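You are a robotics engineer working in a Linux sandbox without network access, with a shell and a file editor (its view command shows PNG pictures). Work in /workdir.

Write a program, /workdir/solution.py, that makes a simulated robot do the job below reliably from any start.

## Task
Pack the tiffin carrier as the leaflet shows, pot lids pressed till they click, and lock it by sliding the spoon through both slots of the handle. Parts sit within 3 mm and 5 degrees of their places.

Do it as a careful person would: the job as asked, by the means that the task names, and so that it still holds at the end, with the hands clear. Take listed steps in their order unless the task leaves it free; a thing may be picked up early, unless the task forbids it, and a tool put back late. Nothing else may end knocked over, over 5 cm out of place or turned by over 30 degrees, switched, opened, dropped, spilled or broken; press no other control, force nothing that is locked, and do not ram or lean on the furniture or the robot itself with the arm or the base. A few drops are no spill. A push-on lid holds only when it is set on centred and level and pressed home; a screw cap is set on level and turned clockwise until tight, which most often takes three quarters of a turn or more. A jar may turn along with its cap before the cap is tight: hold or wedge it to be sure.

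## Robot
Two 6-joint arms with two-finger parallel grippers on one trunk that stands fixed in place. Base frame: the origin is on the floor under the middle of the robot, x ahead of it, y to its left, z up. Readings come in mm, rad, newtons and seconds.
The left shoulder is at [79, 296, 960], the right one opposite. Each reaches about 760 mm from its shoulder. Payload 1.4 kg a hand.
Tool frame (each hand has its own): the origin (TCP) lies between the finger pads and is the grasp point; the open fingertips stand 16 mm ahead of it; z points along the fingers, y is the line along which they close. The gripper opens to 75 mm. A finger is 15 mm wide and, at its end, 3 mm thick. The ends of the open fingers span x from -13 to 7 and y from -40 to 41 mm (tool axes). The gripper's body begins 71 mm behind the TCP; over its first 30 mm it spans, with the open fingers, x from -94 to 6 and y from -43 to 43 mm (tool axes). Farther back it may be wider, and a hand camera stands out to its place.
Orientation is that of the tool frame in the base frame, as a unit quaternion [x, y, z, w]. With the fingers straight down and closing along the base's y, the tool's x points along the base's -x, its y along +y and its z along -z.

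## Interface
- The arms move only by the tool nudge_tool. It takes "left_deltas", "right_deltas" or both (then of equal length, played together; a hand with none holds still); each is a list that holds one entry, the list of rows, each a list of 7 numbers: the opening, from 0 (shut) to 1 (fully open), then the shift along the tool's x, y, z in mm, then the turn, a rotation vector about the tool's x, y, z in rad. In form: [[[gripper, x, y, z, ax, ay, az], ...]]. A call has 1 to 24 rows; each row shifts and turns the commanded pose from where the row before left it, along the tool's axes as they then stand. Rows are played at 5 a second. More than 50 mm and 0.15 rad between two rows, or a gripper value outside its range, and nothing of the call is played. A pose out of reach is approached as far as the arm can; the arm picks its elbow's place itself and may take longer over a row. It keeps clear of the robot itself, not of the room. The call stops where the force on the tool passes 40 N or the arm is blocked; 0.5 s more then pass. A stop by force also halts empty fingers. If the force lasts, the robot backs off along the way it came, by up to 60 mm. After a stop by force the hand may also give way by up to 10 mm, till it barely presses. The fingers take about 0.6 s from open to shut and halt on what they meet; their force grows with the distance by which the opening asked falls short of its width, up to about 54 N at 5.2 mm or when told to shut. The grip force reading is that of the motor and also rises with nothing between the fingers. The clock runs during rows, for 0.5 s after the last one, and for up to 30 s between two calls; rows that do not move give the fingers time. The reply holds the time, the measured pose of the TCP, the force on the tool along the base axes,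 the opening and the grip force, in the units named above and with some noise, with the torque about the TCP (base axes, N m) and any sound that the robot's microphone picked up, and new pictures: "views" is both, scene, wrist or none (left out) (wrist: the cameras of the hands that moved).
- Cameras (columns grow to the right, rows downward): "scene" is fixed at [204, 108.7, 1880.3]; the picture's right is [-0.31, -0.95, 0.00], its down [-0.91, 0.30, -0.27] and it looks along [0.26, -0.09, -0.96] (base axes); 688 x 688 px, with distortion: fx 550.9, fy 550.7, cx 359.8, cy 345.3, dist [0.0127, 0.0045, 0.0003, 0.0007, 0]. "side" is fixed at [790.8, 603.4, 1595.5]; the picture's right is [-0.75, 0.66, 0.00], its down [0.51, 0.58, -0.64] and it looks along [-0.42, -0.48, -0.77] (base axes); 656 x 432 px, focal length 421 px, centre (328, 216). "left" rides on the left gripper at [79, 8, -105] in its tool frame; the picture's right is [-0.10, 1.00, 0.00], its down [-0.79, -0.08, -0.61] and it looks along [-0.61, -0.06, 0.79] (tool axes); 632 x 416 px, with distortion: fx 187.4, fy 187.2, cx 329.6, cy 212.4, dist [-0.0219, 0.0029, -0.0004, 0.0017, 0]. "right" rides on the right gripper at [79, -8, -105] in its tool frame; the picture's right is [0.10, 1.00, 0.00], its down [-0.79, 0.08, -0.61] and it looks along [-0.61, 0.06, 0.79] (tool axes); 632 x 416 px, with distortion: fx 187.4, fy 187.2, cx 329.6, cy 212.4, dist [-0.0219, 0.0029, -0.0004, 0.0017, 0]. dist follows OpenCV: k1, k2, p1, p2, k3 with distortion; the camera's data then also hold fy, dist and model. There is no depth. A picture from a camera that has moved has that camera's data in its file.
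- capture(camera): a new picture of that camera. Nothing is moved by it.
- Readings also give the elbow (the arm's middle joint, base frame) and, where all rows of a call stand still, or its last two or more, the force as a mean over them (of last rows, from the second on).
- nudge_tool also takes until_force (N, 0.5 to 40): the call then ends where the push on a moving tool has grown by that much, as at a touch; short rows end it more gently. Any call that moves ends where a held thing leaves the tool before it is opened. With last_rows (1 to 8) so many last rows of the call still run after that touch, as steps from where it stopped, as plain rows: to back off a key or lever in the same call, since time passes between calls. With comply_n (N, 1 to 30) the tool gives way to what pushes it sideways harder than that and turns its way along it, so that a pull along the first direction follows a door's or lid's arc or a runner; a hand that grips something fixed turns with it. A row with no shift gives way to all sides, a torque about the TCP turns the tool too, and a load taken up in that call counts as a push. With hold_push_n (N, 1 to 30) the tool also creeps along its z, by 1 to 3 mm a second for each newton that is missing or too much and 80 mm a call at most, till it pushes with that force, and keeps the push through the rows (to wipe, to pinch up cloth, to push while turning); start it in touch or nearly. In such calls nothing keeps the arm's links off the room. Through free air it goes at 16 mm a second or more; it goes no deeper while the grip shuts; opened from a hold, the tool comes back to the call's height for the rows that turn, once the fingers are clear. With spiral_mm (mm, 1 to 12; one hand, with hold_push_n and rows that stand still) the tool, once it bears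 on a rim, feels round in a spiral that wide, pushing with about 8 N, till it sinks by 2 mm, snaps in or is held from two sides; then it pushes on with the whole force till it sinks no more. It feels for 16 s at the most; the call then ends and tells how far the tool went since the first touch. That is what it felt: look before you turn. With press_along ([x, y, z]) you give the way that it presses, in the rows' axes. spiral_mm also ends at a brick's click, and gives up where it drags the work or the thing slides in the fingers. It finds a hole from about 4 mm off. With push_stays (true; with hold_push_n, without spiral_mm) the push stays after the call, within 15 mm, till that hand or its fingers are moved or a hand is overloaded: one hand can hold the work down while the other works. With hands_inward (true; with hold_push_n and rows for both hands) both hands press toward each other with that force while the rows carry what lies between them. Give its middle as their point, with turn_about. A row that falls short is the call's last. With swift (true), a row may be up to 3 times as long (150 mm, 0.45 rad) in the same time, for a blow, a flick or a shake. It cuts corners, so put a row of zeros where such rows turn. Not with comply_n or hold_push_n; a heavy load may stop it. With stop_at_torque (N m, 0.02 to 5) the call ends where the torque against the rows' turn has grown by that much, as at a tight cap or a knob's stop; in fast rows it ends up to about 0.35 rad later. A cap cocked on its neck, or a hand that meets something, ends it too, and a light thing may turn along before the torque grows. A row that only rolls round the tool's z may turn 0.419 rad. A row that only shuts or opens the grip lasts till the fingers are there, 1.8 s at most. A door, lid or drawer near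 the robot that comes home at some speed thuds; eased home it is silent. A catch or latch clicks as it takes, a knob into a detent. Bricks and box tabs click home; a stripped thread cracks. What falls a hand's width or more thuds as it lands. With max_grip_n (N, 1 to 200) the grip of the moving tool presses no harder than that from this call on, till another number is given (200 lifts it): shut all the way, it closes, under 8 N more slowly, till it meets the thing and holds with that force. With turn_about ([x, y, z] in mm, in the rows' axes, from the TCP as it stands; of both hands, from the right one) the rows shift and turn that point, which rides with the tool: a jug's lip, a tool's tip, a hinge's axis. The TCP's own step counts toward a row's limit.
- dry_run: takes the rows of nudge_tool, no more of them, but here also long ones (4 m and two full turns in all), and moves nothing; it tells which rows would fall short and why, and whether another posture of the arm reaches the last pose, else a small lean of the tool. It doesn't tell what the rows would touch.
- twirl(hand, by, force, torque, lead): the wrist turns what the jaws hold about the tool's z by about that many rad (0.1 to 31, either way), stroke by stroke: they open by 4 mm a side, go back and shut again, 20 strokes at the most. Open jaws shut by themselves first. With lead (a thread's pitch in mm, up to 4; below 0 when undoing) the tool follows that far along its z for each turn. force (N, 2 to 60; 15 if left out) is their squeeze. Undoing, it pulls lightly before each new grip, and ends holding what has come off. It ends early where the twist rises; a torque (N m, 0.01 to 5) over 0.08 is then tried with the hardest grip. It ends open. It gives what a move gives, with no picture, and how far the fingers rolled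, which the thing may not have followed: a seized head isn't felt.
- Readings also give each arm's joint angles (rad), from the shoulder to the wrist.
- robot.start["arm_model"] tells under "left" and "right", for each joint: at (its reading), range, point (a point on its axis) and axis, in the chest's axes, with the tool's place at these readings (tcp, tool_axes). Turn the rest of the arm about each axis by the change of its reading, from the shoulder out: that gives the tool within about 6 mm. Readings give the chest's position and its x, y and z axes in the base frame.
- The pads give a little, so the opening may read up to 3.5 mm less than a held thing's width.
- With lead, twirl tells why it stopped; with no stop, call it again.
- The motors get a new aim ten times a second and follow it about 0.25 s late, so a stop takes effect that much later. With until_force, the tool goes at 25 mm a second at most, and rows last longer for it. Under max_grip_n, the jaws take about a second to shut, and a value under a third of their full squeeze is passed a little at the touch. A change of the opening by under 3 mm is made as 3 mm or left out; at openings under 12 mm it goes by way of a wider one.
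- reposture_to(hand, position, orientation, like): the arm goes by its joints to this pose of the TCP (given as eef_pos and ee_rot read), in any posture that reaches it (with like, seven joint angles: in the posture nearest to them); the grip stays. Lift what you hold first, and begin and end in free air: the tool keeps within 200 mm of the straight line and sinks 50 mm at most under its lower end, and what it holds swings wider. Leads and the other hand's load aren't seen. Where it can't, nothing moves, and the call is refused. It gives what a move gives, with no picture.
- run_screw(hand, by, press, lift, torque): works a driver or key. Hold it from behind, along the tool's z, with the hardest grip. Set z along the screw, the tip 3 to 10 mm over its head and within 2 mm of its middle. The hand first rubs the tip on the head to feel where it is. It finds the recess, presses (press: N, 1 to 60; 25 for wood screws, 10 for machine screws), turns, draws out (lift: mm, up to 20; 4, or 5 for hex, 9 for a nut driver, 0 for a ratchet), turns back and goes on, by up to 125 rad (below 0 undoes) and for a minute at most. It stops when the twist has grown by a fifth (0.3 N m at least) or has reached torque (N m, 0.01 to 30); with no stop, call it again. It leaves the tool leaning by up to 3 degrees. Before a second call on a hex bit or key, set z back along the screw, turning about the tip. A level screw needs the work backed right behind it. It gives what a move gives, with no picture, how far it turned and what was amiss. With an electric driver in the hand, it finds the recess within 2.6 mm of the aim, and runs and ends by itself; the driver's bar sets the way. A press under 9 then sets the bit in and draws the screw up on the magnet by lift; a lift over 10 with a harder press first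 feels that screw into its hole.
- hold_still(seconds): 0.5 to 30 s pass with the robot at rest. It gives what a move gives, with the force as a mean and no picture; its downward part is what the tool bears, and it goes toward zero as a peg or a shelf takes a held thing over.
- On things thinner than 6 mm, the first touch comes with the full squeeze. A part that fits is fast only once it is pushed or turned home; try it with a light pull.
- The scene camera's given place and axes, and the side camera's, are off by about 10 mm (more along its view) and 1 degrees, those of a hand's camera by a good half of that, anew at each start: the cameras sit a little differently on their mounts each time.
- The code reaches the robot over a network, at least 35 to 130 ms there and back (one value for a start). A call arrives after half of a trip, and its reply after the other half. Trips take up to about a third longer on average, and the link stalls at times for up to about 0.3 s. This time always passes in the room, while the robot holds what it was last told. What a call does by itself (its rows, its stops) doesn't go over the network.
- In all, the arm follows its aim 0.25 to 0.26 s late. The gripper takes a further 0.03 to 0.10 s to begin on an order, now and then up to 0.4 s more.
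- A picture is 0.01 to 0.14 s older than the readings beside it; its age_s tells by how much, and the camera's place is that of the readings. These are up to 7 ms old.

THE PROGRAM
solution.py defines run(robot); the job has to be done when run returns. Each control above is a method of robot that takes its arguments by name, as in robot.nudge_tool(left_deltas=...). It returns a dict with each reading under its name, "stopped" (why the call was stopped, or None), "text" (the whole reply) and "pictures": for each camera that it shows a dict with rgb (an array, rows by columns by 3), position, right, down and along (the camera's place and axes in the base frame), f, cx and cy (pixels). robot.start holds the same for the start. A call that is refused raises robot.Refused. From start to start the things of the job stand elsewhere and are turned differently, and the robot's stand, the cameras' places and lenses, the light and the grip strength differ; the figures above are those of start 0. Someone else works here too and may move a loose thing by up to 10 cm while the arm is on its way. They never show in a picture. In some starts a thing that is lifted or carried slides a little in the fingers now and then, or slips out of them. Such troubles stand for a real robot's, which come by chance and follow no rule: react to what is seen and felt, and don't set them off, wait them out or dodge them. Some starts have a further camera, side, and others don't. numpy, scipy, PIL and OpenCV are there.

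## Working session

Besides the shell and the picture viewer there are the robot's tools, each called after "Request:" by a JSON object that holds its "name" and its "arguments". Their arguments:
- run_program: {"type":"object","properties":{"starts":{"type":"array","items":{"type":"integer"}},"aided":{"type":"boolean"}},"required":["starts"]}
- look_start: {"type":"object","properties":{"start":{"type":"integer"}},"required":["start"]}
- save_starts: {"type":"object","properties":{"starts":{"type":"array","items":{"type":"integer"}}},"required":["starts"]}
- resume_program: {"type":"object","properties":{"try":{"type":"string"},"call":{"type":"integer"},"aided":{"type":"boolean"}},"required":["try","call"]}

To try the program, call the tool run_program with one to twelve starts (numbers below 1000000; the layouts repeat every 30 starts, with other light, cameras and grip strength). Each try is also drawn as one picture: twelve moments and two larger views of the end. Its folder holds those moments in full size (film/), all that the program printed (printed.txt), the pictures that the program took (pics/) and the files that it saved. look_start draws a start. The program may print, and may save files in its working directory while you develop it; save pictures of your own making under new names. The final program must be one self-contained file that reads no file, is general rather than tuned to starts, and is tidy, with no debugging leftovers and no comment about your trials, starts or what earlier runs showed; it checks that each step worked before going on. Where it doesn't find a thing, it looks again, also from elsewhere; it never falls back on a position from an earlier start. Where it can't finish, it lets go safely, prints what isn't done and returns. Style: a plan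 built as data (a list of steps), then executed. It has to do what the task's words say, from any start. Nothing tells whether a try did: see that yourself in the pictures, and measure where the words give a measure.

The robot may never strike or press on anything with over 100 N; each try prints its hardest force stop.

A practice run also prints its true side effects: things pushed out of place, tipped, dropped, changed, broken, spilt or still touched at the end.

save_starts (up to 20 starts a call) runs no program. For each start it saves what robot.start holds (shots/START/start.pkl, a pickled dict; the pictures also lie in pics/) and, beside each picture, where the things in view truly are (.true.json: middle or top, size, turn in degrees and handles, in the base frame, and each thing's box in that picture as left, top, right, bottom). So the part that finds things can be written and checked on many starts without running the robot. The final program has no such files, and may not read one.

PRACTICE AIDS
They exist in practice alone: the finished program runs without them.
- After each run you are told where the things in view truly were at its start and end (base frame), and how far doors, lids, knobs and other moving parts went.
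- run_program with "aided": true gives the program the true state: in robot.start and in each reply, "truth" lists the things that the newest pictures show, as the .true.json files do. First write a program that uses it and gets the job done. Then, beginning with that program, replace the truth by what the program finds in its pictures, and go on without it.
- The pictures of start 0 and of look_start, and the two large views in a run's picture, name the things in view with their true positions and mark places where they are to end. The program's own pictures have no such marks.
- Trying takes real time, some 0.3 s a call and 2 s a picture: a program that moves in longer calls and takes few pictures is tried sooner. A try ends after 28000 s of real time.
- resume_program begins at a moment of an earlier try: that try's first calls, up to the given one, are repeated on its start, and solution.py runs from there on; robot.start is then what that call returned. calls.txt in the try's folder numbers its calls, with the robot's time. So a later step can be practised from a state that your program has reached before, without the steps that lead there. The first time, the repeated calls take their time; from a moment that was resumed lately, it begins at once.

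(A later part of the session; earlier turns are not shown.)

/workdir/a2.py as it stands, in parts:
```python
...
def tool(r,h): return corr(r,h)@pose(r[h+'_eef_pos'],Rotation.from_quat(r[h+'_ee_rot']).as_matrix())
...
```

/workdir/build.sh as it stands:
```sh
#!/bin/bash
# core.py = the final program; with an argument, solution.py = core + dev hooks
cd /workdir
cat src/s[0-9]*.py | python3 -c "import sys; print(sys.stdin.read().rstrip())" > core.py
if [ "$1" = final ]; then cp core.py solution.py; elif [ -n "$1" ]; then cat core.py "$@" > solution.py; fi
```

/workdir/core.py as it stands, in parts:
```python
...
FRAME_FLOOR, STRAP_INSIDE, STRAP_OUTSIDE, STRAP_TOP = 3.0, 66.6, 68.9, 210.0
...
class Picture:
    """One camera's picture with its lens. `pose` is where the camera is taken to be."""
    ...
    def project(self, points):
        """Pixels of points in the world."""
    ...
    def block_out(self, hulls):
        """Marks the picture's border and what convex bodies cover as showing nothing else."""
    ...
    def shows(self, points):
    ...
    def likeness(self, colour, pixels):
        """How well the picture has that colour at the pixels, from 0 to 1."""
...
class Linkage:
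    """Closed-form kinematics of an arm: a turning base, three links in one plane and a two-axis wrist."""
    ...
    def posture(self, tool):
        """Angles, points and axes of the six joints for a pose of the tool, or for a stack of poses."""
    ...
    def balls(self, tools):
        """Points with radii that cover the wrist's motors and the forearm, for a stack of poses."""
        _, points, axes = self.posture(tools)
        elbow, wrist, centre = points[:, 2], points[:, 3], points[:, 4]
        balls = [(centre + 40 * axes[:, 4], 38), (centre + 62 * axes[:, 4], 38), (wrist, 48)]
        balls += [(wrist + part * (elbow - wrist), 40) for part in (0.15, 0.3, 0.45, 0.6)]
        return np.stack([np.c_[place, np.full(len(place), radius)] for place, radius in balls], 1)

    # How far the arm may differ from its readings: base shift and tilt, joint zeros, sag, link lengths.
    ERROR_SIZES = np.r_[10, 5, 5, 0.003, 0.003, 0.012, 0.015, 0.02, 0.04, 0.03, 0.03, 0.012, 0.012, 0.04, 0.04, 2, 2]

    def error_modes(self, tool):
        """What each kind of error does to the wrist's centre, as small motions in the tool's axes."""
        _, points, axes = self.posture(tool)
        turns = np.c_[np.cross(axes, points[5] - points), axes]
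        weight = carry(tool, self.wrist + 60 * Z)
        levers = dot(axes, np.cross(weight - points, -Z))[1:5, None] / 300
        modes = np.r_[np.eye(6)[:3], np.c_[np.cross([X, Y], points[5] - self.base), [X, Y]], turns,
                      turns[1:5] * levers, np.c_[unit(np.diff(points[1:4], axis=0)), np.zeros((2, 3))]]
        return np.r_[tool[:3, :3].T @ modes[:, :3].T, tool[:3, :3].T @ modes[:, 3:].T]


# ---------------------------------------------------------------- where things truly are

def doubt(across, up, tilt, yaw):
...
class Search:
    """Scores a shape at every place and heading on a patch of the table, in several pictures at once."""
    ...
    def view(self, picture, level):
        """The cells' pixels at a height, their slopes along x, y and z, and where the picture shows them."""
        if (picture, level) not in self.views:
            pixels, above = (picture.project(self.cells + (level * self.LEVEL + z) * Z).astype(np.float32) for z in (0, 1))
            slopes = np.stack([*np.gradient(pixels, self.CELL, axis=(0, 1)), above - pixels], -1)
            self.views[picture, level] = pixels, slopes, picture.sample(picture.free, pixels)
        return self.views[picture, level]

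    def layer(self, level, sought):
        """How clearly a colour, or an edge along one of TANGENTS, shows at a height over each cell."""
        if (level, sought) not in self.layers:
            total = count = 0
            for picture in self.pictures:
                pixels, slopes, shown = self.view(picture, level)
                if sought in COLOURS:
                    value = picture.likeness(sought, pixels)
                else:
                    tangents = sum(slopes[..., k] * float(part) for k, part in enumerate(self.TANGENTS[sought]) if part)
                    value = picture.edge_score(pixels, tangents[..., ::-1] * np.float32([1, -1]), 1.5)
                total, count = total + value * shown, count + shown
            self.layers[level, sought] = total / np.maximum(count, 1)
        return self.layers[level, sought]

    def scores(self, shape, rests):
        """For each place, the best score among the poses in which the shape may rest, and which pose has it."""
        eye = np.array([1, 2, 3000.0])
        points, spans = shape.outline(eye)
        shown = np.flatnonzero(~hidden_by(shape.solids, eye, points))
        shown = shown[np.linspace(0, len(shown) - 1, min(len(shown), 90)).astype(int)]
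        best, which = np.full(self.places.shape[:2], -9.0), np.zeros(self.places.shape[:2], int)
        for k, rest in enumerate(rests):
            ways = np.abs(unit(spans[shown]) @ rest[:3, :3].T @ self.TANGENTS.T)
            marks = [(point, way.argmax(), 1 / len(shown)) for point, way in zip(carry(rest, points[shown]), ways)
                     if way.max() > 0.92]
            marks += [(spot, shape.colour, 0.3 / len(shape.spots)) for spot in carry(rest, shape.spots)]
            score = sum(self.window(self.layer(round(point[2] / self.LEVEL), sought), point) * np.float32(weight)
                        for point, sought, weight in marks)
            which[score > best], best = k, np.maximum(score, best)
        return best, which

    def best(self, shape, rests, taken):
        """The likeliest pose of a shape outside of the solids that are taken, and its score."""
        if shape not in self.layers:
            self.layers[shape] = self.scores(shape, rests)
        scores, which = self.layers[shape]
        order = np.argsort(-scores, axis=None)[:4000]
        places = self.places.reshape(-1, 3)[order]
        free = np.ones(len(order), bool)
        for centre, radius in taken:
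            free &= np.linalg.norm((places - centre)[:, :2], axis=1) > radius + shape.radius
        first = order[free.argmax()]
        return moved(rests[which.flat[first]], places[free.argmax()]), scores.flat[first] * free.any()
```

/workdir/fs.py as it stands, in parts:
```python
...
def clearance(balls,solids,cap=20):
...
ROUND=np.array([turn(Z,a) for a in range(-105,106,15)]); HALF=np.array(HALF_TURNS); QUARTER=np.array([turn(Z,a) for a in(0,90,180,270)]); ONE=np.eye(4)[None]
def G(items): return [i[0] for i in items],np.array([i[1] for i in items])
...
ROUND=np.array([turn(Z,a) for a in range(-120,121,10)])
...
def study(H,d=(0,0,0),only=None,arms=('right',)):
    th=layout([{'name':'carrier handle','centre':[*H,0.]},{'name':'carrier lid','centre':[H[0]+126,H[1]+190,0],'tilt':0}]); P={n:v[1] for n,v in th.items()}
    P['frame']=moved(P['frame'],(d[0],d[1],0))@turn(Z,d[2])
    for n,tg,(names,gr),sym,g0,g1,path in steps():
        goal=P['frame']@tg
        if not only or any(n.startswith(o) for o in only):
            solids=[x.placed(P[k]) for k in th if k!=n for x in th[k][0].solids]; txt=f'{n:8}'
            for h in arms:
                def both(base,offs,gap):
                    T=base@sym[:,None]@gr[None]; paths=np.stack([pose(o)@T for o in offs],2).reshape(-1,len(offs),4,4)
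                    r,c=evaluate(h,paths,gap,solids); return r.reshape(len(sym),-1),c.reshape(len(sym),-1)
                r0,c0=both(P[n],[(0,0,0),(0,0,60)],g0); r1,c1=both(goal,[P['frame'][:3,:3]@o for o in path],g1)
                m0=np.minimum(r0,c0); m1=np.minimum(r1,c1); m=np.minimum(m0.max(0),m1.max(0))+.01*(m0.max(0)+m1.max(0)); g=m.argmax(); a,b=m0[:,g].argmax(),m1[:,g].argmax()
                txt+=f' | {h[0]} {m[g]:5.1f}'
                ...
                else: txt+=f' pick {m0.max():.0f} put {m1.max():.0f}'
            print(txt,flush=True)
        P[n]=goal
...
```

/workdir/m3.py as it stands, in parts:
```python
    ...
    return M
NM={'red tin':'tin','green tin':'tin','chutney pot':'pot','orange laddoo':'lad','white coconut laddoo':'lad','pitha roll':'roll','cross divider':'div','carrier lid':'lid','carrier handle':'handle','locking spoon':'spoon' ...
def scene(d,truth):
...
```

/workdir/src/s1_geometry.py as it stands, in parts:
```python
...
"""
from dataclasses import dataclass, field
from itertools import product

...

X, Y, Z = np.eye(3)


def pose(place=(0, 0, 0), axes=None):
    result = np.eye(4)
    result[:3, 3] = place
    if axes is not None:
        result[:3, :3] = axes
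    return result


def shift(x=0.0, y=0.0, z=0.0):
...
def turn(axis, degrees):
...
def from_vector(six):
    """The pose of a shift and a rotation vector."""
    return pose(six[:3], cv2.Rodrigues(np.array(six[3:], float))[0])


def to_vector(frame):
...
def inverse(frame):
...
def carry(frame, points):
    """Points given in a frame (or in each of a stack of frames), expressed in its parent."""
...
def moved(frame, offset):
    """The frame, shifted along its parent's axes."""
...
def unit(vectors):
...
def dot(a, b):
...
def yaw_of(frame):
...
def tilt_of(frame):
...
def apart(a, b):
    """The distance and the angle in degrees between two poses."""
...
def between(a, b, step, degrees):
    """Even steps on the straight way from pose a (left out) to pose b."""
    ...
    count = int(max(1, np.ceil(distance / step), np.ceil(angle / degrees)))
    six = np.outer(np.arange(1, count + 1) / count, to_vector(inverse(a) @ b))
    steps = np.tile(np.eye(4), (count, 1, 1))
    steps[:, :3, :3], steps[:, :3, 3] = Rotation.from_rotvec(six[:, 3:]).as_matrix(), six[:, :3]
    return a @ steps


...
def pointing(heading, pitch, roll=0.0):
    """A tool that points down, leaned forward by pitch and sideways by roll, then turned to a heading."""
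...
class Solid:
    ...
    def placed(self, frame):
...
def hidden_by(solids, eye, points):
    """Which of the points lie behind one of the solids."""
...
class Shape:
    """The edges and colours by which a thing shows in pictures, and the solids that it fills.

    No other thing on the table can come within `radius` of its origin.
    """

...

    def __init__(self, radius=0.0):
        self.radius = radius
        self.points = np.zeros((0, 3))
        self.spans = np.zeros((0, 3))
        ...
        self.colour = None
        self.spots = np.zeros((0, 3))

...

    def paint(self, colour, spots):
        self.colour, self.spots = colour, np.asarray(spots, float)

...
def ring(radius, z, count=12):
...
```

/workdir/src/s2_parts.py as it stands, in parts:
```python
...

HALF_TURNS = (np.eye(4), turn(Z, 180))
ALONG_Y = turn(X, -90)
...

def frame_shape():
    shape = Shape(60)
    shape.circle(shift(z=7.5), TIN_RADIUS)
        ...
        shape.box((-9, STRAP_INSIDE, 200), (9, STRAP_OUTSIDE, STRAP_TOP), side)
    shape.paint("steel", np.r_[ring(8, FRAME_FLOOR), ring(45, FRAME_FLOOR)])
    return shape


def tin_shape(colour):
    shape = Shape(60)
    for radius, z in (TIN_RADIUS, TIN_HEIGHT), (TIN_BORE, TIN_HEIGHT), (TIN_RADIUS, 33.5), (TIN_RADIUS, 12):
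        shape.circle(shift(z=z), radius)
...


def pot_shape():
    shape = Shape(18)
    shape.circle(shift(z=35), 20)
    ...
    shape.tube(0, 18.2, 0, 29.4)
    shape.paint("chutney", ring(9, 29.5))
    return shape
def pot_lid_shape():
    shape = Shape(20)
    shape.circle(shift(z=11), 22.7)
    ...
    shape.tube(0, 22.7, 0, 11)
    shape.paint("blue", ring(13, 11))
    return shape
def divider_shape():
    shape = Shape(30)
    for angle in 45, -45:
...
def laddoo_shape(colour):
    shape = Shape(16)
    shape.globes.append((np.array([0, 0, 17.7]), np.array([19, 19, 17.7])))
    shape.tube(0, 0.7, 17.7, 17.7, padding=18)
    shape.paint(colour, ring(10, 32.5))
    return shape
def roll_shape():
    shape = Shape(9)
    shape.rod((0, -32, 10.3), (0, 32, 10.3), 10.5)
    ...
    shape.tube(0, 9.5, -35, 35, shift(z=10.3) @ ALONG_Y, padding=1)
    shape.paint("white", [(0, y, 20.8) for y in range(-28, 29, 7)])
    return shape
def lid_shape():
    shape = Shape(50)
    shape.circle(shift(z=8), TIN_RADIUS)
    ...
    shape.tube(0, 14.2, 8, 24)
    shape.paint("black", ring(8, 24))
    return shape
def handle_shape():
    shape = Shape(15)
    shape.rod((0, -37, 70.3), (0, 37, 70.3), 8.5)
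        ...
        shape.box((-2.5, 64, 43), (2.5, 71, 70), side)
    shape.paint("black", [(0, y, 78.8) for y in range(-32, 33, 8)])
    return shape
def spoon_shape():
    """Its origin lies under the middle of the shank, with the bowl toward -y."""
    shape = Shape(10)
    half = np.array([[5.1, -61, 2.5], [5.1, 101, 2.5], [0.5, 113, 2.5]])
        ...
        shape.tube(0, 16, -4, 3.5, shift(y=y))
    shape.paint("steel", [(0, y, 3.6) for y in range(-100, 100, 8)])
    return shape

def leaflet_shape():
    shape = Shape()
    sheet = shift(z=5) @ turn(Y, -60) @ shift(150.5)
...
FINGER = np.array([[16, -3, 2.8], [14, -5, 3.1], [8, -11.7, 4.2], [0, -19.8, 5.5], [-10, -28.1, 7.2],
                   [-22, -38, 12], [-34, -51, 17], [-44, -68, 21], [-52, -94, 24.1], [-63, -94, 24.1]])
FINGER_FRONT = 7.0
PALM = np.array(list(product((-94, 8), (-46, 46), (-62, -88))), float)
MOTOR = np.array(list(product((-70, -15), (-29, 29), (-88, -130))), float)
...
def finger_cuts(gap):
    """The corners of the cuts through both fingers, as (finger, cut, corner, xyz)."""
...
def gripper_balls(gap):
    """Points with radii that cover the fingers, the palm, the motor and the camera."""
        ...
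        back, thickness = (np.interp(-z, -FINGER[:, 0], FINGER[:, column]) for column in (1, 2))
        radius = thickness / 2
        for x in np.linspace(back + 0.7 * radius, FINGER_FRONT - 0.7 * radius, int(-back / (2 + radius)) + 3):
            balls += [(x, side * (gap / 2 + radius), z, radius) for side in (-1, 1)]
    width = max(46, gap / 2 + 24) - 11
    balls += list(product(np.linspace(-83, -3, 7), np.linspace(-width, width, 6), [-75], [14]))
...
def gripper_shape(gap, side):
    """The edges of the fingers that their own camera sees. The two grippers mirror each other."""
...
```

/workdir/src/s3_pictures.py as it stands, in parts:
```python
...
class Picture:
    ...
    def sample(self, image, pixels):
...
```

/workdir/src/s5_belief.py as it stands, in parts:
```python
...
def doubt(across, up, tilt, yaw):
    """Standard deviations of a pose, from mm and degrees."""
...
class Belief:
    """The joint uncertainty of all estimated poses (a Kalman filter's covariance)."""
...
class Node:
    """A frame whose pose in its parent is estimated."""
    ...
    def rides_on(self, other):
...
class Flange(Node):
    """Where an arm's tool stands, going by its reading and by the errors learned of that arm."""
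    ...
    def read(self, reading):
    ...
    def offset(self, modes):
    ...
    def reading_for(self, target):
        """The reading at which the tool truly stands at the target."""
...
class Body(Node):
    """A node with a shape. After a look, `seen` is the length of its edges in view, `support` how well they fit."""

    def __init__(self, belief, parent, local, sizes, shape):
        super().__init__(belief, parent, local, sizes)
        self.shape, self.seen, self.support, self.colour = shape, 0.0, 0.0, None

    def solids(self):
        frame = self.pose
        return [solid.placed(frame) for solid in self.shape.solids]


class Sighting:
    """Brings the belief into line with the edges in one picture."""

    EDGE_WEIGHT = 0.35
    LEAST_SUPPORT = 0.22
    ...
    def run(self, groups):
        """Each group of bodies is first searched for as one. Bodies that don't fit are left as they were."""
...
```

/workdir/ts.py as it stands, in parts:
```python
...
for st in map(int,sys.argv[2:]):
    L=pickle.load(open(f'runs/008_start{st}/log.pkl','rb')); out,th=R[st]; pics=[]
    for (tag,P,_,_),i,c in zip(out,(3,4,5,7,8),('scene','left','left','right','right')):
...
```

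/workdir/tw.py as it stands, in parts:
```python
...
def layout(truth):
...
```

View /workdir/v/m0.png

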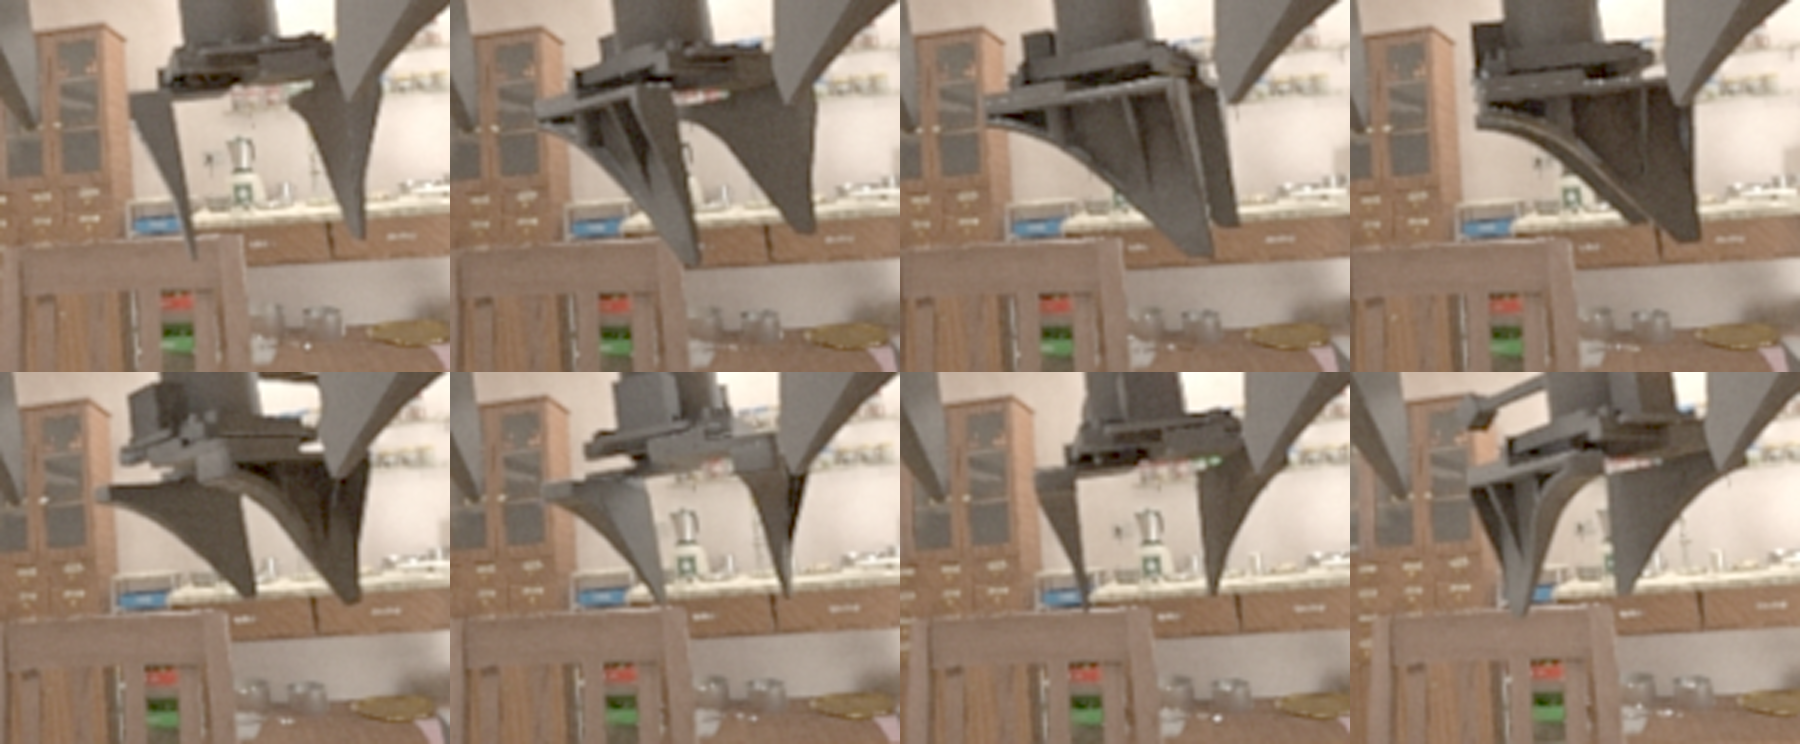

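```bash
cd /workdir && export OMP_NUM_THREADS=1; python3 - <<'EOF'
p='src/s2_parts.py'; s=open(p).read()
old=s[s.index('        radius = thickness / 2\n'):s.index('    width = max(46')]
new='''        x = FINGER_FRONT - 0.35 * thickness
        while True:
            radius = np.interp(x, (back, FINGER_FRONT), (min(thickness, 8), thickness)) / 2
            balls += [(max(x, back + 0.7 * radius), side * (gap / 2 + radius), z, radius) for side in (-1, 1)]
            if x < back + 0.7 * radius:
                break
            x -= radius + 2
'''
s=s.replace(old,new); open(p,'w').write(s)
EOF
./build.sh; cat > fs3.py <<'EOF'
from fs import *
ladG=G([((r,p),shift(z=17.7)@pointing(0,p,r)@shift(1,0,-tz)) for r in range(-30,31,5) for p in range(-20,61,5) for tz in(11,)])
th=layout([{'name':'carrier handle','centre':[300,0,0.]}]); F=pose((424,0,759))
base=[x.placed(F) for x in th['frame'][0].solids]+[x.placed(F@shift(z=53)) for x in th['green'][0].solids]+[x.placed(F@shift(z=56)) for x in th['divider'][0].solids]
print(len(gripper_balls(40)))
for x,y in (35,0),(0,35),(-35,0):
  for drop in 0,5,10,15,20:
    T=(F@shift(x,y,56+drop)@ROUND[:,None]@ladG[1][None]).reshape(-1,4,4); Gb=gripper_balls(40)
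    c=clearance(np.concatenate([carry(T,Gb[:,:3]),np.broadcast_to(Gb[:,3:],(len(T),len(Gb),1))],-1),base); o=np.argsort(-c)[:4]
    print(x,y,drop,[(round(float(c[i]),1),round(yaw_of(ROUND[i//len(ladG[0])])),*ladG[0][i%len(ladG[0])]) for i in o])
EOF
python3 fs3.py
```

```text
306
35 0 0 [(-3.1, -50, 0, 30), (-3.1, 50, 0, 30), (-3.4, 50, 0, 25), (-3.4, -50, 0, 25)]
35 0 5 [(-2.0, 50, 0, 35), (-2.0, -50, 0, 35), (-2.0, -50, 0, 30), (-2.0, 50, 0, 30)]
35 0 10 [(-1.3, -50, 0, 30), (-1.3, 50, 0, 30), (-1.3, 50, 0, 25), (-1.3, -50, 0, 25)]
35 0 15 [(0.8, 0, 0, 10), (0.3, 0, 0, 15), (-0.4, 0, 0, 20), (-0.4, 0, -5, 10)]
35 0 20 [(1.9, 0, 0, 15), (1.7, 0, 0, 10), (1.6, 0, 0, 5), (1.5, 0, 0, 20)]
0 35 0 [(-3.2, -40, 0, 0), (-3.2, -30, 0, -5), (-3.7, 50, 20, 15), (-3.7, -40, 20, 15)]
0 35 5 [(-2.5, -40, 0, 0), (-2.7, -40, -5, -5), (-2.7, 40, 0, 45), (-2.8, -40, 0, -5)]
0 35 10 [(-0.7, -40, -5, -10), (-1.0, -40, -5, -5), (-1.4, 40, 0, 45), (-1.4, -40, -5, -15)]
0 35 15 [(-0.1, -110, 5, 5), (-0.1, -70, -5, 5), (-0.1, -100, 5, 5), (-0.1, -80, -5, 5)]
0 35 20 [(3.0, -90, 0, 10), (2.9, -90, 0, 5), (2.6, -90, 0, 0), (2.5, -90, 5, 10)]
-35 0 0 [(-3.2, 0, 0, 15), (-3.3, -10, 5, 10), (-3.3, 10, -5, 10), (-3.3, 0, -5, 20)]
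-35 0 5 [(-1.8, 0, 0, 20), (-2.4, 0, 0, 25), (-2.4, 0, 5, 20), (-2.4, 0, -5, 20)]
-35 0 10 [(0.3, 0, 0, 20), (-0.1, 0, 0, 25), (-0.6, 0, 0, 15), (-1.1, 10, -5, 15)]
-35 0 15 [(2.2, 0, 0, 25), (1.5, 0, 0, 20), (0.8, 10, -5, 10), (0.8, -10, 5, 10)]
-35 0 20 [(3.7, 0, 0, 25), (3.4, 0, 0, 20), (3.2, 0, 0, 15), (3.0, 0, 0, 10)]
```

```bash
cd /workdir && python3 - <<'EOF'
import pickle,numpy as np
print({(tuple(np.round(s['chest position'])),tuple(np.round(np.ravel(s['chest axes']),2))) for s in (pickle.load(open(f'shots/{k}/start.pkl','rb')) for k in range(30))})
print(np.round([[*s['left_eef_pos'],*s['right_eef_pos']] for s in (pickle.load(open(f'shots/{k}/start.pkl','rb')) for k in range(30))]).astype(int).T)
L=pickle.load(open('runs/009_start2/log.pkl','rb')); print(L[5][2].keys()); print(L[4][2].keys()); print(L[4][2]['text'][:600])
EOF
```

```text
{((np.float64(-0.0), np.float64(-0.0), np.float64(960.0)), (np.float64(1.0), np.float64(0.0), np.float64(0.0), np.float64(0.0), np.float64(1.0), np.float64(0.0), np.float64(0.0), np.float64(0.0), np.float64(1.0)))}
[[ 320  302  266  347  267  308  256  326  317  309  321  348  324  267
   334  268  260  262  307  264  268  262  300  271  310  305  258  319
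   304  306]
 [ 230  141   60  238   57  131   96  224  234  126  228  236  224   56
   292   53   86   79  130   64   58   78  146   38  123  137   92  234
   138  131]
 [1006 1006 1006 1006 1006 1006 1030 1006 1006 1006 1006 1006 1006 1006
  1006 1006 1005 1006 1006 1007 1006 1006 1006 1006 1006 1006 1006 1006
  1006 1006]
 [ 292  249  286  280  289  311  300  281  279  267  278  280  281  233
   295  232  309  250  281  304  231  320  266  229  265  251  305  281
   266  266]
 [-410 -472 -171 -436 -166 -123 -146 -432 -431 -457 -435 -436 -432 -491
  -410 -490 -127 -477 -180 -137 -498 -232  -65 -494 -454 -476 -137 -432
  -457 -457]
 [1005 1029 1027 1005 1006 1006 1006 1004 1002 1005 1003 1005 1004 1005
  1005 1004 1006 1005 1006 1006 1006 1006 1006 1005 1030 1005 1006 1003
  1004 1004]]
dict_keys(['stopped', 'text', 'taken', 'pictures'])
dict_keys(['stopped', 'text', 'time_s', 'left_eef_pos', 'left_ee_rot', 'left_wrist_force', 'left_ft_torque', 'left_finger_gap', 'left_finger_force', 'left_joint angles', 'left_elbow', 'right_eef_pos', 'right_ee_rot', 'right_wrist_force', 'right_ft_torque', 'right_finger_gap', 'right_finger_force', 'right_joint angles', 'right_elbow', "right joints allow a turn about the tool's z of", 'chest position', 'chest axes', 'pictures'])
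time_s: 8.4
left_eef_pos: [299.0, 40.5, 1058.1]
left_ee_rot: [0.499, 0.652, -0.349, 0.452]
left_wrist_force: [-0.2, 1.1, -0.5]
left_ft_torque: [0.01, 0.02, 0.0]
left_finger_gap: 75.0
left_finger_force: 0.0
left_joint angles: [0.546, -0.389, 0.0, 2.251, 0.183, 0.866, -0.318]
left_elbow: [-7.9, 342.0, 1204.1]
right_eef_pos: [297.5, -108.5, 1001.7]
right_ee_rot: [0.607, 0.794, 0.003, 0.0]
right_wrist_force: [-1.0, -0.7, -0.6]
right_ft_torque: [0.03, 0.0, 0.02]
right_finger_gap: 75.0
right_finger_force: 0.0
right_joint angles: [0.538, 0.066, 0.0, 1.672, 1.4, 1.569, 1.845]
right_elbow: [92.0, -280.
```

```bash
cd /workdir && export OMP_NUM_THREADS=1; python3 - <<'EOF'
import re
def sub(p,a,b,n=1):
    s=open(p).read(); assert a in s,(p,a); open(p,'w').write(s.replace(a,b) if n==0 else s.replace(a,b,n))
p='src/s1_geometry.py'
sub(p,'from dataclasses import dataclass, field\nfrom itertools import product','from dataclasses import dataclass, replace\nfrom itertools import permutations, product')
sub(p,'''def pose(place=(0, 0, 0), axes=None):
    result = np.eye(4)
    result[:3, 3] = place
    if axes is not None:
        result[:3, :3] = axes
    return result
''','''def pose(place=(0, 0, 0), axes=np.eye(3)):
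    """A pose as a 4 x 4 matrix, or a stack of them for a stack of places."""
    result = np.zeros(np.shape(place)[:-1] + (4, 4))
    result[..., :3, :3], result[..., :3, 3], result[..., 3, 3] = axes, place, 1
    return result
''')
sub(p,'''    return pose(six[:3], cv2.Rodrigues(np.array(six[3:], float))[0])''','''    axes = Rotation.from_rotvec(six[..., 3:].reshape(-1, 3)).as_matrix()
    return pose(six[..., :3], axes.reshape(six.shape[:-1] + (3, 3)))''')
sub(p,'''    six = np.outer(np.arange(1, count + 1) / count, to_vector(inverse(a) @ b))
    steps = np.tile(np.eye(4), (count, 1, 1))
    steps[:, :3, :3], steps[:, :3, 3] = Rotation.from_rotvec(six[:, 3:]).as_matrix(), six[:, :3]
    return a @ steps
''','''    return a @ from_vector(np.outer(np.arange(1, count + 1) / count, to_vector(inverse(a) @ b)))


def headings(step, span=360):
    """Turns about z, a step apart, that cover a span of degrees."""
    return np.array([turn(Z, angle) for angle in np.arange(-span / 2, span / 2, step)])
''')
sub(p,'''    No other thing on the table can come within `radius` of its origin.
    """''','''    No other thing on the table can come within `radius` of its origin. `rests` are the poses in which it
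    is sought there, `turns` leave it as it is, and `shown` tells which of its six motions can be seen.
    """''')
sub(p,'''    def __init__(self, radius=0.0):
        self.radius = radius
''','''    def __init__(self, radius=0.0, rests=STILL, turns=STILL, shown=(1, 1, 1, 1, 1, 1)):
        self.radius, self.rests, self.turns, self.shown = radius, rests, turns, np.array(shown)
''')
sub(p,'X, Y, Z = np.eye(3)\n','X, Y, Z = np.eye(3)\nSTILL = np.eye(4)[None]\n')
p='src/s2_parts.py'
sub(p,'HALF_TURNS = (np.eye(4), turn(Z, 180))','HALF_TURNS, ANY_TURN = headings(180), headings(10)\nROUND = dict(turns=ANY_TURN, shown=(1, 1, 1, 1, 1, 0))')
sub(p,'''def frame_shape():
    shape = Shape(60)''','''def frame_shape():
    shape = Shape(60, headings(4, 180))''')
sub(p,'''def tin_shape(colour):
    shape = Shape(60)''','''def tin_shape(colour):
    shape = Shape(60, headings(6, 180), STILL if colour == "red" else HALF_TURNS)''')
sub(p,'Shape(18)','Shape(18, **ROUND)'); sub(p,'Shape(20)','Shape(20, **ROUND)')
sub(p,'Shape(30)','Shape(30, headings(5, 90), headings(90))')
sub(p,'Shape(16)','Shape(16, turns=ANY_TURN, shown=(1, 1, 1, 0, 0, 0))')
sub(p,'Shape(9)','Shape(9, headings(10, 180), HALF_TURNS, shown=(1, 1, 1, 1, 0, 1))')
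sub(p,'Shape(50)','Shape(50, np.r_[STILL, headings(30) @ shift(z=21) @ turn(X, 21)], **ROUND)')
sub(p,'Shape(15)','Shape(15, headings(6, 180), HALF_TURNS)')
sub(p,'Shape(10)','Shape(10, headings(3) @ shift(z=15.7))')
sub(p,'''def leaflet_shape():
    shape = Shape()''','''def leaflet_shape():
    shape = Shape(0, headings(2, 60))''')
s=open(p).read()
s+='''

def pinch(depth, pitch):
    """The tool's pose when its pads reach that deep below a level edge along x, centred on the origin."""
    cos, sin = np.cos(np.radians(pitch)), np.sin(np.radians(pitch))
    front = FINGER[0, 0] - (depth + min(sin, 0) * 10) / cos
    span = (26.8 - 0.92 * front) / (cos + 0.92 * sin)
    return pointing(0, pitch) @ shift(span / 2 * cos - FINGER_FRONT, 0, -front - span / 2 * sin)


'''
s=s.replace('return shape\n\n\n\n\ndef pinch','return shape\n\n\ndef pinch'); open(p,'w').write(s)
p='src/s4_arms.py'; s=open(p).read()
s=s[:s.index('    # How far the arm may differ')]+'''    # How far the arm may differ from its readings: base shift and tilt, joint zeros, sag, link lengths.
    ERROR_SIZES = np.r_[20, 20, 8, 0.003, 0.003, 0.025, 0.015, 0.02, 0.04, 0.03, 0.03, 0.012, 0.012, 0.04, 0.04, 2, 2]

    def error_modes(self, tool):
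        """What each kind of error does to the wrist's centre, as small motions in the tool's axes."""
        _, points, axes = self.posture(tool)
        weight = carry(tool, self.wrist + 60 * Z)[..., None, :]
        sags = axes * dot(axes, np.cross(weight - points, -Z))[..., None] / 300
        none, links = 0 * axes, unit(np.diff(points[..., 1:4, :], axis=-2))
        turns = np.concatenate([none[..., :3, :], none[..., :2, :] + [X, Y], axes, sags[..., 1:5, :], 0 * links], -2)
        shifts = np.cross(turns, points[..., 5:, :] - points[..., [0] * 5 + [0, 1, 2, 3, 4, 5, 1, 2, 3, 4, 0, 0], :])
        shifts[..., :3, :], shifts[..., -2:, :] = np.eye(3), links
        return np.swapaxes(np.concatenate([shifts @ tool[..., :3, :3], turns @ tool[..., :3, :3]], -1), -1, -2)


'''
open(p,'w').write(s)
p='src/s5_belief.py'
sub(p,'''        super().__init__(belief, parent, local, sizes)
        self.shape, self.seen, self.support, self.colour = shape, 0.0, 0.0, None
''','''        super().__init__(belief, parent, local, sizes)
        self.shape, self.seen, self.support, self.colour = shape, 0.0, 0.0, None
        self.belief = belief

    def loosen(self, sizes, keep=1.0):
        self.belief.loosen(self, sizes * self.shape.shown, keep)

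    def settle(self, parent, frame, sizes):
        """Takes the body to be at that pose in the world, and to ride on the parent from now on."""
        self.parent, self.local = parent, frame if parent is None else inverse(parent.pose) @ frame
        self.loosen(sizes, keep=0)
''')
sub(p,'''    def __init__(self, belief, parent, local, sizes, shape):
        super().__init__(belief, parent, local, sizes)''','''    def __init__(self, belief, name, shape, parent=None):
        super().__init__(belief, parent, np.eye(4), np.zeros(6))''')
sub(p,'''        self.belief = belief

    def loosen''','''        self.belief, self.name = belief, name

    def loosen''')
p='src/s6_search.py'; s=open(p).read()
s=s[:s.index('    def best(')]+'''    def best(self, shape, rests, is_free):
        """The likeliest pose of a shape among the places that are free, or None."""
        scores, which = self.scores(shape, rests)
        order = np.argsort(-scores, axis=None)[:5000]
        places = self.places.reshape(-1, 3)[order].astype(float)
        free = is_free(places)
        return moved(rests[which.flat[order[free.argmax()]]], places[free.argmax()]) if free.any() else None


'''
open(p,'w').write(s)
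EOF
cat > src/s7_world.py <<'EOF'
# ---------------------------------------------------------------- the arms

class Setback(Exception):
    """A step did not go as planned. `lost` are the things that are not where they were taken to be."""

    def __init__(self, reason, lost=()):
        super().__init__(reason)
        self.lost = list(lost)


class Arm:
    """Moves one hand to true poses, making up for the arm's known errors and for its friction."""

    WIDEST = 75.0
    PLAY = doubt(0.6, 0.6, 0.15, 0.15)
    MOUNT = np.r_[3.3, 3.3, 8, np.radians([0.37] * 3)]

    def __init__(self, robot, belief, side):
        start = robot.start
        self.robot, self.belief, self.side, self.sign = robot, belief, side, 1 if side == "left" else -1
        self.linkage = Linkage(start["arm_model"][side], np.array(start["chest position"]))
        self.command, self.bias = self.reading_in(start), np.zeros(6)
        self.flange = Flange(belief, self.linkage, self.command)
        self.hand = Node(belief, self.flange, np.eye(4), self.PLAY)
        mount = inverse(self.command) @ Picture(start["pictures"][side]).pose
        self.camera = Node(belief, self.hand, mount, self.MOUNT)
        self.fingers = Body(belief, "fingers", None, self.hand)
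        self.gap = self.opening = start[side + "_finger_gap"]
        self.load, self.heard = None, ""

    @property
    def pose(self):
        return self.hand.pose

    def reading_in(self, reply):
        return pose(reply[self.side + "_eef_pos"], Rotation.from_quat(reply[self.side + "_ee_rot"]).as_matrix())

    def read(self, reply):
        reading = self.reading_in(reply)
        distance, angle = apart(self.flange.reading, reading)
        keep = np.exp(-distance / 150 - angle / 30)
        self.hand.local = from_vector(keep * to_vector(self.hand.local))
        self.belief.loosen(self.hand, self.PLAY * np.sqrt(1 - keep ** 2), keep)
        self.flange.read(reading)
        self.gap = reply[self.side + "_finger_gap"]
        self.force = np.array(reply[self.side + "_wrist_force"], float)
        self.heard += reply["text"]

    def room(self, targets):
        """How many degrees true poses of the tool leave to the arm's limits."""
        return self.linkage.room(targets @ inverse(self.flange.offset(self.linkage.error_modes(targets))))

    def aim(self, target):
        """The command that brings the tool to a true pose."""
        reading = self.flange.reading_for(target @ inverse(self.hand.local))
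        return moved(reading, self.bias[:3]) @ from_vector(np.r_[0, 0, 0, self.bias[3:]])

    def miss(self, target):
        """What the tool lacks to a true pose: a shift in the world's axes and a turn in its own."""
        return np.r_[target[:3, 3] - self.pose[:3, 3], to_vector(inverse(self.pose) @ target)[3:]]

    def play(self, commands, **options):
        """Runs through commanded poses. A stop by the robot is a setback."""
        for first in range(0, len(commands), 24):
            poses = [self.command, *commands[first:first + 24]]
            rows = [[self.opening / self.WIDEST, *to_vector(inverse(a) @ b).tolist()] for a, b in zip(poses, poses[1:])]
            reply = self.robot.nudge_tool(**{self.side + "_deltas": [rows]}, **options)
            self.command = poses[-1]
            self.read(reply)
            short = [key for key in reply if "out of reach" in key]
            if reply["stopped"] or short:
                self.command, self.bias = self.flange.reading, np.zeros(6)
                raise Setback(f"the {self.side} arm was stopped: {reply['stopped'] or short[0]}")

    def go(self, corners, step=40):
        """Moves through free air along straight lines, with a rest at each corner."""
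        commands, start = [], self.pose
        for corner in corners:
            for target in between(start, corner, step, step / 6):
                previous = commands[-1] if commands else self.command
                commands += list(between(previous, self.aim(target), 49, 8.3))
            commands, start = commands + commands[-1:], corner
        self.play(commands)
        self.bias += self.miss(corners[-1])

    def creep(self, target, step=12, tolerance=0.6):
        """Moves to a pose in short steps, correcting each. Returns how far short of it something stopped the tool."""
        way = unit(self.miss(target)[:3]) * (np.linalg.norm(self.miss(target)[:3]) > 3)
        points = list(between(self.pose, target, step, 5))
        for k, point in enumerate(points + [target] * 3):
            self.play(between(self.command, self.aim(point), 12, 4))
            miss = self.miss(point)
            if miss[:3] @ way > 4.5:
                return self.miss(target)[:3] @ way
            if k >= len(points) - 1 and np.linalg.norm(miss[:3]) < tolerance and np.linalg.norm(miss[3:]) < tolerance / 70:
                break
            self.bias += 0.8 * miss
        return 0.0

    def set_gap(self, opening, force=None):
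        self.opening = float(opening)
        self.play([self.command] * 3, **({} if force is None else {"max_grip_n": force}))

    def hulls(self):
        """The convex pieces of the gripper that its camera sees."""
        pieces = [cuts[k:k + 2].reshape(-1, 3) for cuts in finger_cuts(self.gap) for k in range(len(cuts) - 1)]
        return [carry(self.pose, corners) for corners in pieces + [PALM, MOTOR]]

    def viewpoint(self, place, farthest):
        """A pose above all things from which the camera sees a place on the table."""
        way = (place - self.linkage.base)[:2]
        distance = np.clip(np.linalg.norm(way) - 80, 250, farthest)
        heading = np.degrees(np.arctan2(way[1], way[0]))
        return pose((*(self.linkage.base[:2] + distance * unit(way)), TABLE_HEIGHT + 250)) @ pointing(heading, distance / 10 - 20)

    def parking(self):
        return self.viewpoint(self.linkage.base + [80, 200 * self.sign, 0], 0)


# ---------------------------------------------------------------- the table and what stands on it

TABLE_HEIGHT = 759.0
WITHIN_REACH = (200, -660), (780, 660)

# The things, in the order in which they are sought, and how many there are of each.
THINGS = [("leaflet", leaflet_shape(), 1), ("pot lid", pot_lid_shape(), 3), ("spoon", spoon_shape(), 1),
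          ("carrier lid", lid_shape(), 1), ("red tin", tin_shape("red"), 1), ("frame", frame_shape(), 1),
          ("green tin", tin_shape("green"), 1), ("yellow tin", tin_shape("yellow"), 1),
          ("divider", divider_shape(), 1), ("pot", pot_shape(), 3), ("handle", handle_shape(), 1),
          ("orange laddoo", laddoo_shape("orange"), 2), ("white laddoo", laddoo_shape("white"), 2),
          ("roll", roll_shape(), 3)]


class World:
    """All that the program knows of the things, the hands and the cameras."""

    def __init__(self, robot):
        self.robot, self.belief = robot, Belief()
        self.arms = [Arm(robot, self.belief, side) for side in ("left", "right")]
        self.bodies = [Body(self.belief, name, shape) for name, shape, count in THINGS for _ in range(count)]
        self.scene = Node(self.belief, None, Picture(robot.start["pictures"]["scene"]).pose,
                          np.r_[10, 10, 20, np.radians([1, 1, 1])])

    def __getitem__(self, name):
        return next(body for body in self.bodies if body.name == name)

    def solids(self, without=None):
        return [solid for body in self.bodies if not body.rides_on(without) for solid in body.solids()]

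    def take_picture(self, arm=None):
        name = arm.side if arm else "scene"
        picture = Picture(self.robot.capture(camera=name)["pictures"][name])
        picture.pose = (arm.camera if arm else self.scene).pose
        picture.block_out(arm.hulls() if arm else [])
        return picture

    def sight(self, picture, arm=None):
        """Corrects all estimates by a picture of an arm's camera, or of the scene camera."""
        if arm is None:
            return Sighting(self.belief, picture, self.scene, self.bodies).run([self.bodies])
        arm.fingers.shape = gripper_shape(arm.gap, arm.sign)
        standing = [body for body in self.bodies if body is not arm.load]
        return Sighting(self.belief, picture, arm.camera, self.bodies, arm.fingers).run([[arm.fingers], standing])

    def look(self, arm):
        picture = self.take_picture(arm)
        self.sight(picture, arm)
        return picture

    def locate(self, sought, pictures):
        """Puts things where the pictures show them best on the table, clear of all the others."""
        search = Search(pictures, *WITHIN_REACH, TABLE_HEIGHT)
        known = [body for body in self.bodies if body not in sought and body.parent is None]

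        def is_free(places):
            free = np.ones(len(places), bool)
            for other in known:
                local = carry(inverse(other.pose), places)
                free &= np.hypot(local[:, 0], local[:, 1]) > other.shape.radius + body.shape.radius
                if other.name == "leaflet":
                    free &= (local[:, 0] < 100) & ~hidden_by(other.solids(), pictures[0].pose[:3, 3], places)
            return free

        for body in sorted(sought, key=self.bodies.index):
            frame = search.best(body.shape, body.shape.rests, is_free)
            if frame is None:
                raise Setback(f"the {body.name} is nowhere to be seen", sought)
            body.settle(None, frame, doubt(4, 0.3, 0.3, 4) if tilt_of(frame) < 1 else doubt(4, 4, 6, 0))
            known.append(body)
        self.tell_tins_apart([body for body in sought if body.name.endswith("tin")], pictures, search)

    def tell_tins_apart(self, tins, pictures, search):
        """The tins differ in the colour of their bands, and the red one has a front and a back."""
        solids = self.solids()

        def votes(colour, tin):
            spots = carry(tin.pose, tin.shape.spots)
            return sum(picture.likeness(colour, picture.project(spots))
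                       @ (picture.shows(spots) & ~hidden_by(solids, picture.pose[:3, 3], spots)) for picture in pictures)

        order = max(permutations(tins), key=lambda order: sum(votes(a.shape.colour, b) for a, b in zip(tins, order)))
        for tin, frame in zip(tins, [tin.pose for tin in order]):
            rests = pose(axes=frame[:3, :3]) @ HALF_TURNS
            tin.local = search.best(tin.shape, rests, lambda places: np.linalg.norm(places - frame[:3, 3], axis=1) < 5)


EOF
cat > tsv.py <<'EOF'
# offline survey test on the logs
from core import *
import pickle,sys,time,re
R=pickle.load(open('reg.pkl','rb'))
NM={'cap':'pot lid','lid':'carrier lid','red':'red tin','green':'green tin','yellow':'yellow tin','orange':'orange laddoo','white':'white laddoo'}
class Fake:
    def __init__(s,L): s.start=L[0][2]; s.next={}
    def capture(s,camera): return s.next[camera]
def errs(w,th):
    true=[(NM.get(k,k),T) for k,T in ((re.sub(r'\d','',n),T) for n,T in th.items())]; out=[]
    off=np.median([min((b.pose[:3,3]-T[:3,3] for n,T in true if n==b.name),key=np.linalg.norm) for b in w.bodies if b.name in dict(true)],0)
    for b in w.bodies:
        c=[(np.linalg.norm(b.pose[:3,3]-T[:3,3]-off),T) for n,T in true if n==b.name]
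        if not c: out.append('lid tilt %.0f'%tilt_of(b.pose)); continue
        d,T=min(c,key=lambda x:x[0]); per=360/len(b.shape.turns) if b.name!='frame' else 180; y=(yaw_of(b.pose)-yaw_of(T)+per/2)%per-per/2
        if d>12 or abs(y)>6: out.append('%s %.0f %.0f'%(b.name,d,y))
    return np.round(off[:2]),out
for st in map(int,sys.argv[1:]):
    L=pickle.load(open(f'runs/008_start{st}/log.pkl','rb')); f=Fake(L); w=World(f); t=time.time()
    f.next['scene']=L[3][2]; sc=w.take_picture(); w.locate(w.bodies,[sc]); e1=errs(w,R[st][1]); w.sight(sc); pics=[sc]; sup=[]
    for arm,i in zip(w.arms,(4,7)):
        arm.read(L[i][2]); f.next[arm.side]=L[i][2]; pics.append(w.look(arm)); sup.append(sum(b.seen*b.support for b in w.bodies)/sum(b.seen for b in w.bodies))
    sc.pose=w.scene.pose; w.locate(w.bodies,pics)
    for p,a in zip(pics,[None]+w.arms): w.sight(p,a)
    print(st,e1,np.round(sup,2),errs(w,R[st][1]),'t%.0f'%(time.time()-t),flush=True)
EOF
./build.sh; python3 tsv.py 0 1 3 4 5 8 > v/f1.txt 2>&1 & python3 tsv.py 13 16 18 22 25 29 > v/f2.txt 2>&1; wait; cat v/f1.txt v/f2.txt
```

```text
0 (array([-8.,  8.]), ['lid tilt 21', 'frame 3 10']) [0.41 0.37] (array([-8.,  7.]), ['lid tilt 21']) t21
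1 (array([-17.,  15.]), []) [0.33 0.42] (array([-17.,  16.]), []) t20
3 (array([25.,  9.]), ['lid tilt 21', 'roll 509 -50']) [0.34 0.4 ] (array([25.,  8.]), ['lid tilt 21']) t20
4 (array([ 9., 13.]), ['leaflet 16 0', 'red tin 7 -6', 'roll 345 90']) [0.46 0.42] (array([10., 14.]), ['roll 508 -50']) t19
5 (array([-5., 14.]), ['handle 557 0', 'roll 231 -10']) [0.46 0.48] (array([-5., 15.]), []) t20
8 (array([ 3., -4.]), []) [0.45 0.38] (array([ 4., -4.]), []) t20
13 (array([1., 8.]), ['lid tilt 21']) [0.42 0.42] (array([-1.,  7.]), ['lid tilt 22', 'orange laddoo 69 0', 'white laddoo 336 0']) t20
16 (array([-11.,  -1.]), ['red tin 5 -6', 'frame 1 -18']) [0.36 0.48] (array([-11.,  -0.]), []) t20
18 (array([-9., -8.]), ['lid tilt 21']) [0.4  0.49] (array([-9., -8.]), ['lid tilt 21']) t19
22 (array([-11., -17.]), ['divider 215 45', 'pot 218 -0', 'handle 611 -18', 'orange laddoo 67 -0', 'white laddoo 336 -0']) [0.38 0.34] (array([-11., -16.]), []) t19
25 (array([20., -5.]), ['leaflet 20 2', 'carrier lid 13 0', 'red tin 16 -0', 'green tin 267 0', 'yellow tin 259 0', 'roll 312 40']) [0.45 0.5 ] (array([20., -3.]), ['red tin 15 1', 'green tin 15 1', 'white laddoo 336 0', 'roll 312 40']) t18
29 (array([17., -0.]), ['carrier lid 190 -0', 'frame 2 14', 'green tin 696 -0', 'orange laddoo 282 0', 'orange laddoo 117 0', 'white laddoo 576 -0', 'white laddoo 187 -0', 'roll 813 -70']) [0.27 0.4 ] (array([19.,  1.]), ['roll 987 -39', 'roll 1001 -39']) t19
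```

```bash
cd /workdir && export OMP_NUM_THREADS=1; cat > ed.py <<'EOF'
def sub(p,a,b,n=1):
    p=p if '.' in p else __import__('glob').glob(f'/workdir/src/s{p}_*.py')[0]
    s=open(p).read(); assert a in s,(p,a); assert n!=1 or s.count(a)==1,('many',p,a); open(p,'w').write(s.replace(a,b))
def cut(p,a,b,new):
    p=p if '.' in p else __import__('glob').glob(f'/workdir/src/s{p}_*.py')[0]
    s=open(p).read(); i=s.index(a); j=s.index(b,i) if b else len(s); open(p,'w').write(s[:i]+new+s[j:])
EOF
python3 - <<'EOF'
from ed import *
sub('1','''    def paint(self, colour, spots):
        self.colour, self.spots = colour, np.asarray(spots, float)''','''    def paint(self, colour, spots, around=()):
        """The thing has this colour at the spots, and what lies around it has not."""
        self.colour, self.spots, self.around = colour, np.array(spots, float), np.array(around, float).reshape(-1, 3)''')
sub('1','self.spots = np.zeros((0, 3))','self.spots = self.around = np.zeros((0, 3))')
sub('2','np.r_[ring(8, FRAME_FLOOR), ring(45, FRAME_FLOOR)])','np.r_[ring(8, FRAME_FLOOR), ring(52, FRAME_FLOOR)], ring(76, 4))')
sub('2','ring(9, 29.5))','ring(9, 29.5), ring(27, 29.5))')
sub('2','ring(13, 11))','ring(15, 11), ring(30, 8))')
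sub('2','ring(10, 32.5))','ring(10, 32.5), ring(26, 17.7))')
sub('2','[(0, y, 20.8) for y in range(-28, 29, 7)])','[(0, y, 20.8) for y in range(-28, 29, 7)], ring(1, 10.3) * [19, 50, 1])')
sub('2','ring(8, 24))','ring(8, 24), ring(35, 8))')
sub('2','[(0, y, 78.8) for y in range(-32, 33, 8)])','[(0, y, 78.8) for y in range(-32, 33, 8)], ring(1, 70.3) * [19, 58, 1])')
sub('2','[(0, y, 3.6) for y in range(-100, 100, 8)])','[(0, y, 3.6) for y in range(-100, 100, 8)], ring(1, 2.5) * [25, 130, 1])')
sub('6','''            marks += [(spot, shape.colour, 0.3 / len(shape.spots)) for spot in carry(rest, shape.spots)]
''','''            for spots, weight in (shape.spots, 0.5), (shape.around, -0.4):
                marks += [(spot, shape.colour, weight / len(spots)) for spot in carry(rest, spots)]
''')
sub('6','''            self.views[picture, level] = pixels, slopes, picture.sample(picture.free, pixels)''','''            area = np.abs(slopes[..., 0, 0] * slopes[..., 1, 1] - slopes[..., 0, 1] * slopes[..., 1, 0])
            self.views[picture, level] = pixels, slopes, picture.sample(picture.free, pixels) * np.minimum(4 * area, 1)''')
sub('6','and where the picture shows them','and how well the picture shows them')
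sub('6','np.maximum(count, 1)','np.maximum(count, 0.6)')
sub('7','''("divider", divider_shape(), 1), ("pot", pot_shape(), 3), ("handle", handle_shape(), 1),
          ("orange laddoo", laddoo_shape("orange"), 2), ("white laddoo", laddoo_shape("white"), 2),
          ("roll", roll_shape(), 3)]''','''("pot", pot_shape(), 3), ("white laddoo", laddoo_shape("white"), 2), ("roll", roll_shape(), 3),
          ("orange laddoo", laddoo_shape("orange"), 2), ("handle", handle_shape(), 1), ("divider", divider_shape(), 1)]''')
EOF
./build.sh; python3 tsv.py 0 1 3 4 5 8 > v/f1.txt 2>&1 & python3 tsv.py 13 16 18 22 25 29 > v/f2.txt 2>&1; wait; cat v/f1.txt v/f2.txt
```

```text
0 (array([-9.,  8.]), ['lid tilt 21', 'frame 3 10', 'green tin 684 6', 'white laddoo 334 0', 'white laddoo 183 0', 'orange laddoo 68 0', 'orange laddoo 106 0']) [0.37 0.33] (array([-9.,  8.]), ['lid tilt 21']) t21
1 (array([-17.,  15.]), ['carrier lid 21 -0', 'green tin 689 0', 'yellow tin 268 0', 'white laddoo 235 0', 'white laddoo 80 0', 'orange laddoo 733 0', 'orange laddoo 108 0']) [0.3  0.37] (array([-17.,  15.]), []) t20
3 (array([23.,  9.]), ['lid tilt 21', 'frame 380 74', 'green tin 697 0', 'white laddoo 332 0', 'white laddoo 178 0', 'orange laddoo 233 0', 'orange laddoo 287 0']) [0.29 0.33] (array([25.,  8.]), ['lid tilt 21']) t20
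4 (array([10., 13.]), ['leaflet 16 0', 'red tin 8 -6', 'frame 395 -43', 'green tin 365 -42']) [0.41 0.36] (array([10., 14.]), []) t18
5 (array([-5., 14.]), ['roll 231 -10']) [0.47 0.51] (array([-5., 15.]), []) t20
8 (array([ 2., -4.]), ['green tin 686 0', 'yellow tin 254 0', 'white laddoo 183 0', 'orange laddoo 279 0', 'orange laddoo 106 0']) [0.41 0.33] (array([ 4., -4.]), []) t20
13 (array([1., 9.]), ['lid tilt 21', 'frame 250 75', 'yellow tin 243 78']) [0.34 0.36] (array([0., 7.]), ['lid tilt 22']) t21
16 (array([-11.,  -0.]), ['red tin 5 -6', 'frame 1 -18', 'green tin 692 0', 'white laddoo 70 0', 'white laddoo 70 0', 'orange laddoo 760 0', 'orange laddoo 749 0']) [0.28 0.43] (array([-11.,  -1.]), []) t20
18 (array([-9., -8.]), ['lid tilt 21']) [0.4  0.49] (array([-9., -8.]), ['lid tilt 21']) t19
22 (array([-10., -16.]), ['green tin 685 0', 'yellow tin 253 -0', 'white laddoo 338 -0', 'white laddoo 71 -0', 'orange laddoo 748 -0', 'orange laddoo 71 -0']) [0.37 0.34] (array([-10., -17.]), ['leaflet 17 0']) t18
25 (array([17., -4.]), ['leaflet 19 2', 'red tin 13 -0', 'green tin 675 6', 'white laddoo 179 0', 'orange laddoo 71 0', 'orange laddoo 380 0']) [0.4  0.45] (array([20., -3.]), ['red tin 13 1', 'green tin 14 1', 'roll 310 40']) t20
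29 (array([17., -2.]), ['carrier lid 21 -0', 'red tin 12 0', 'frame 247 6', 'green tin 697 90', 'yellow tin 272 -0', 'white laddoo 345 -0', 'white laddoo 188 -0', 'orange laddoo 244 0', 'orange laddoo 227 0']) [0.24 0.33] (array([19., -1.]), []) t18
```

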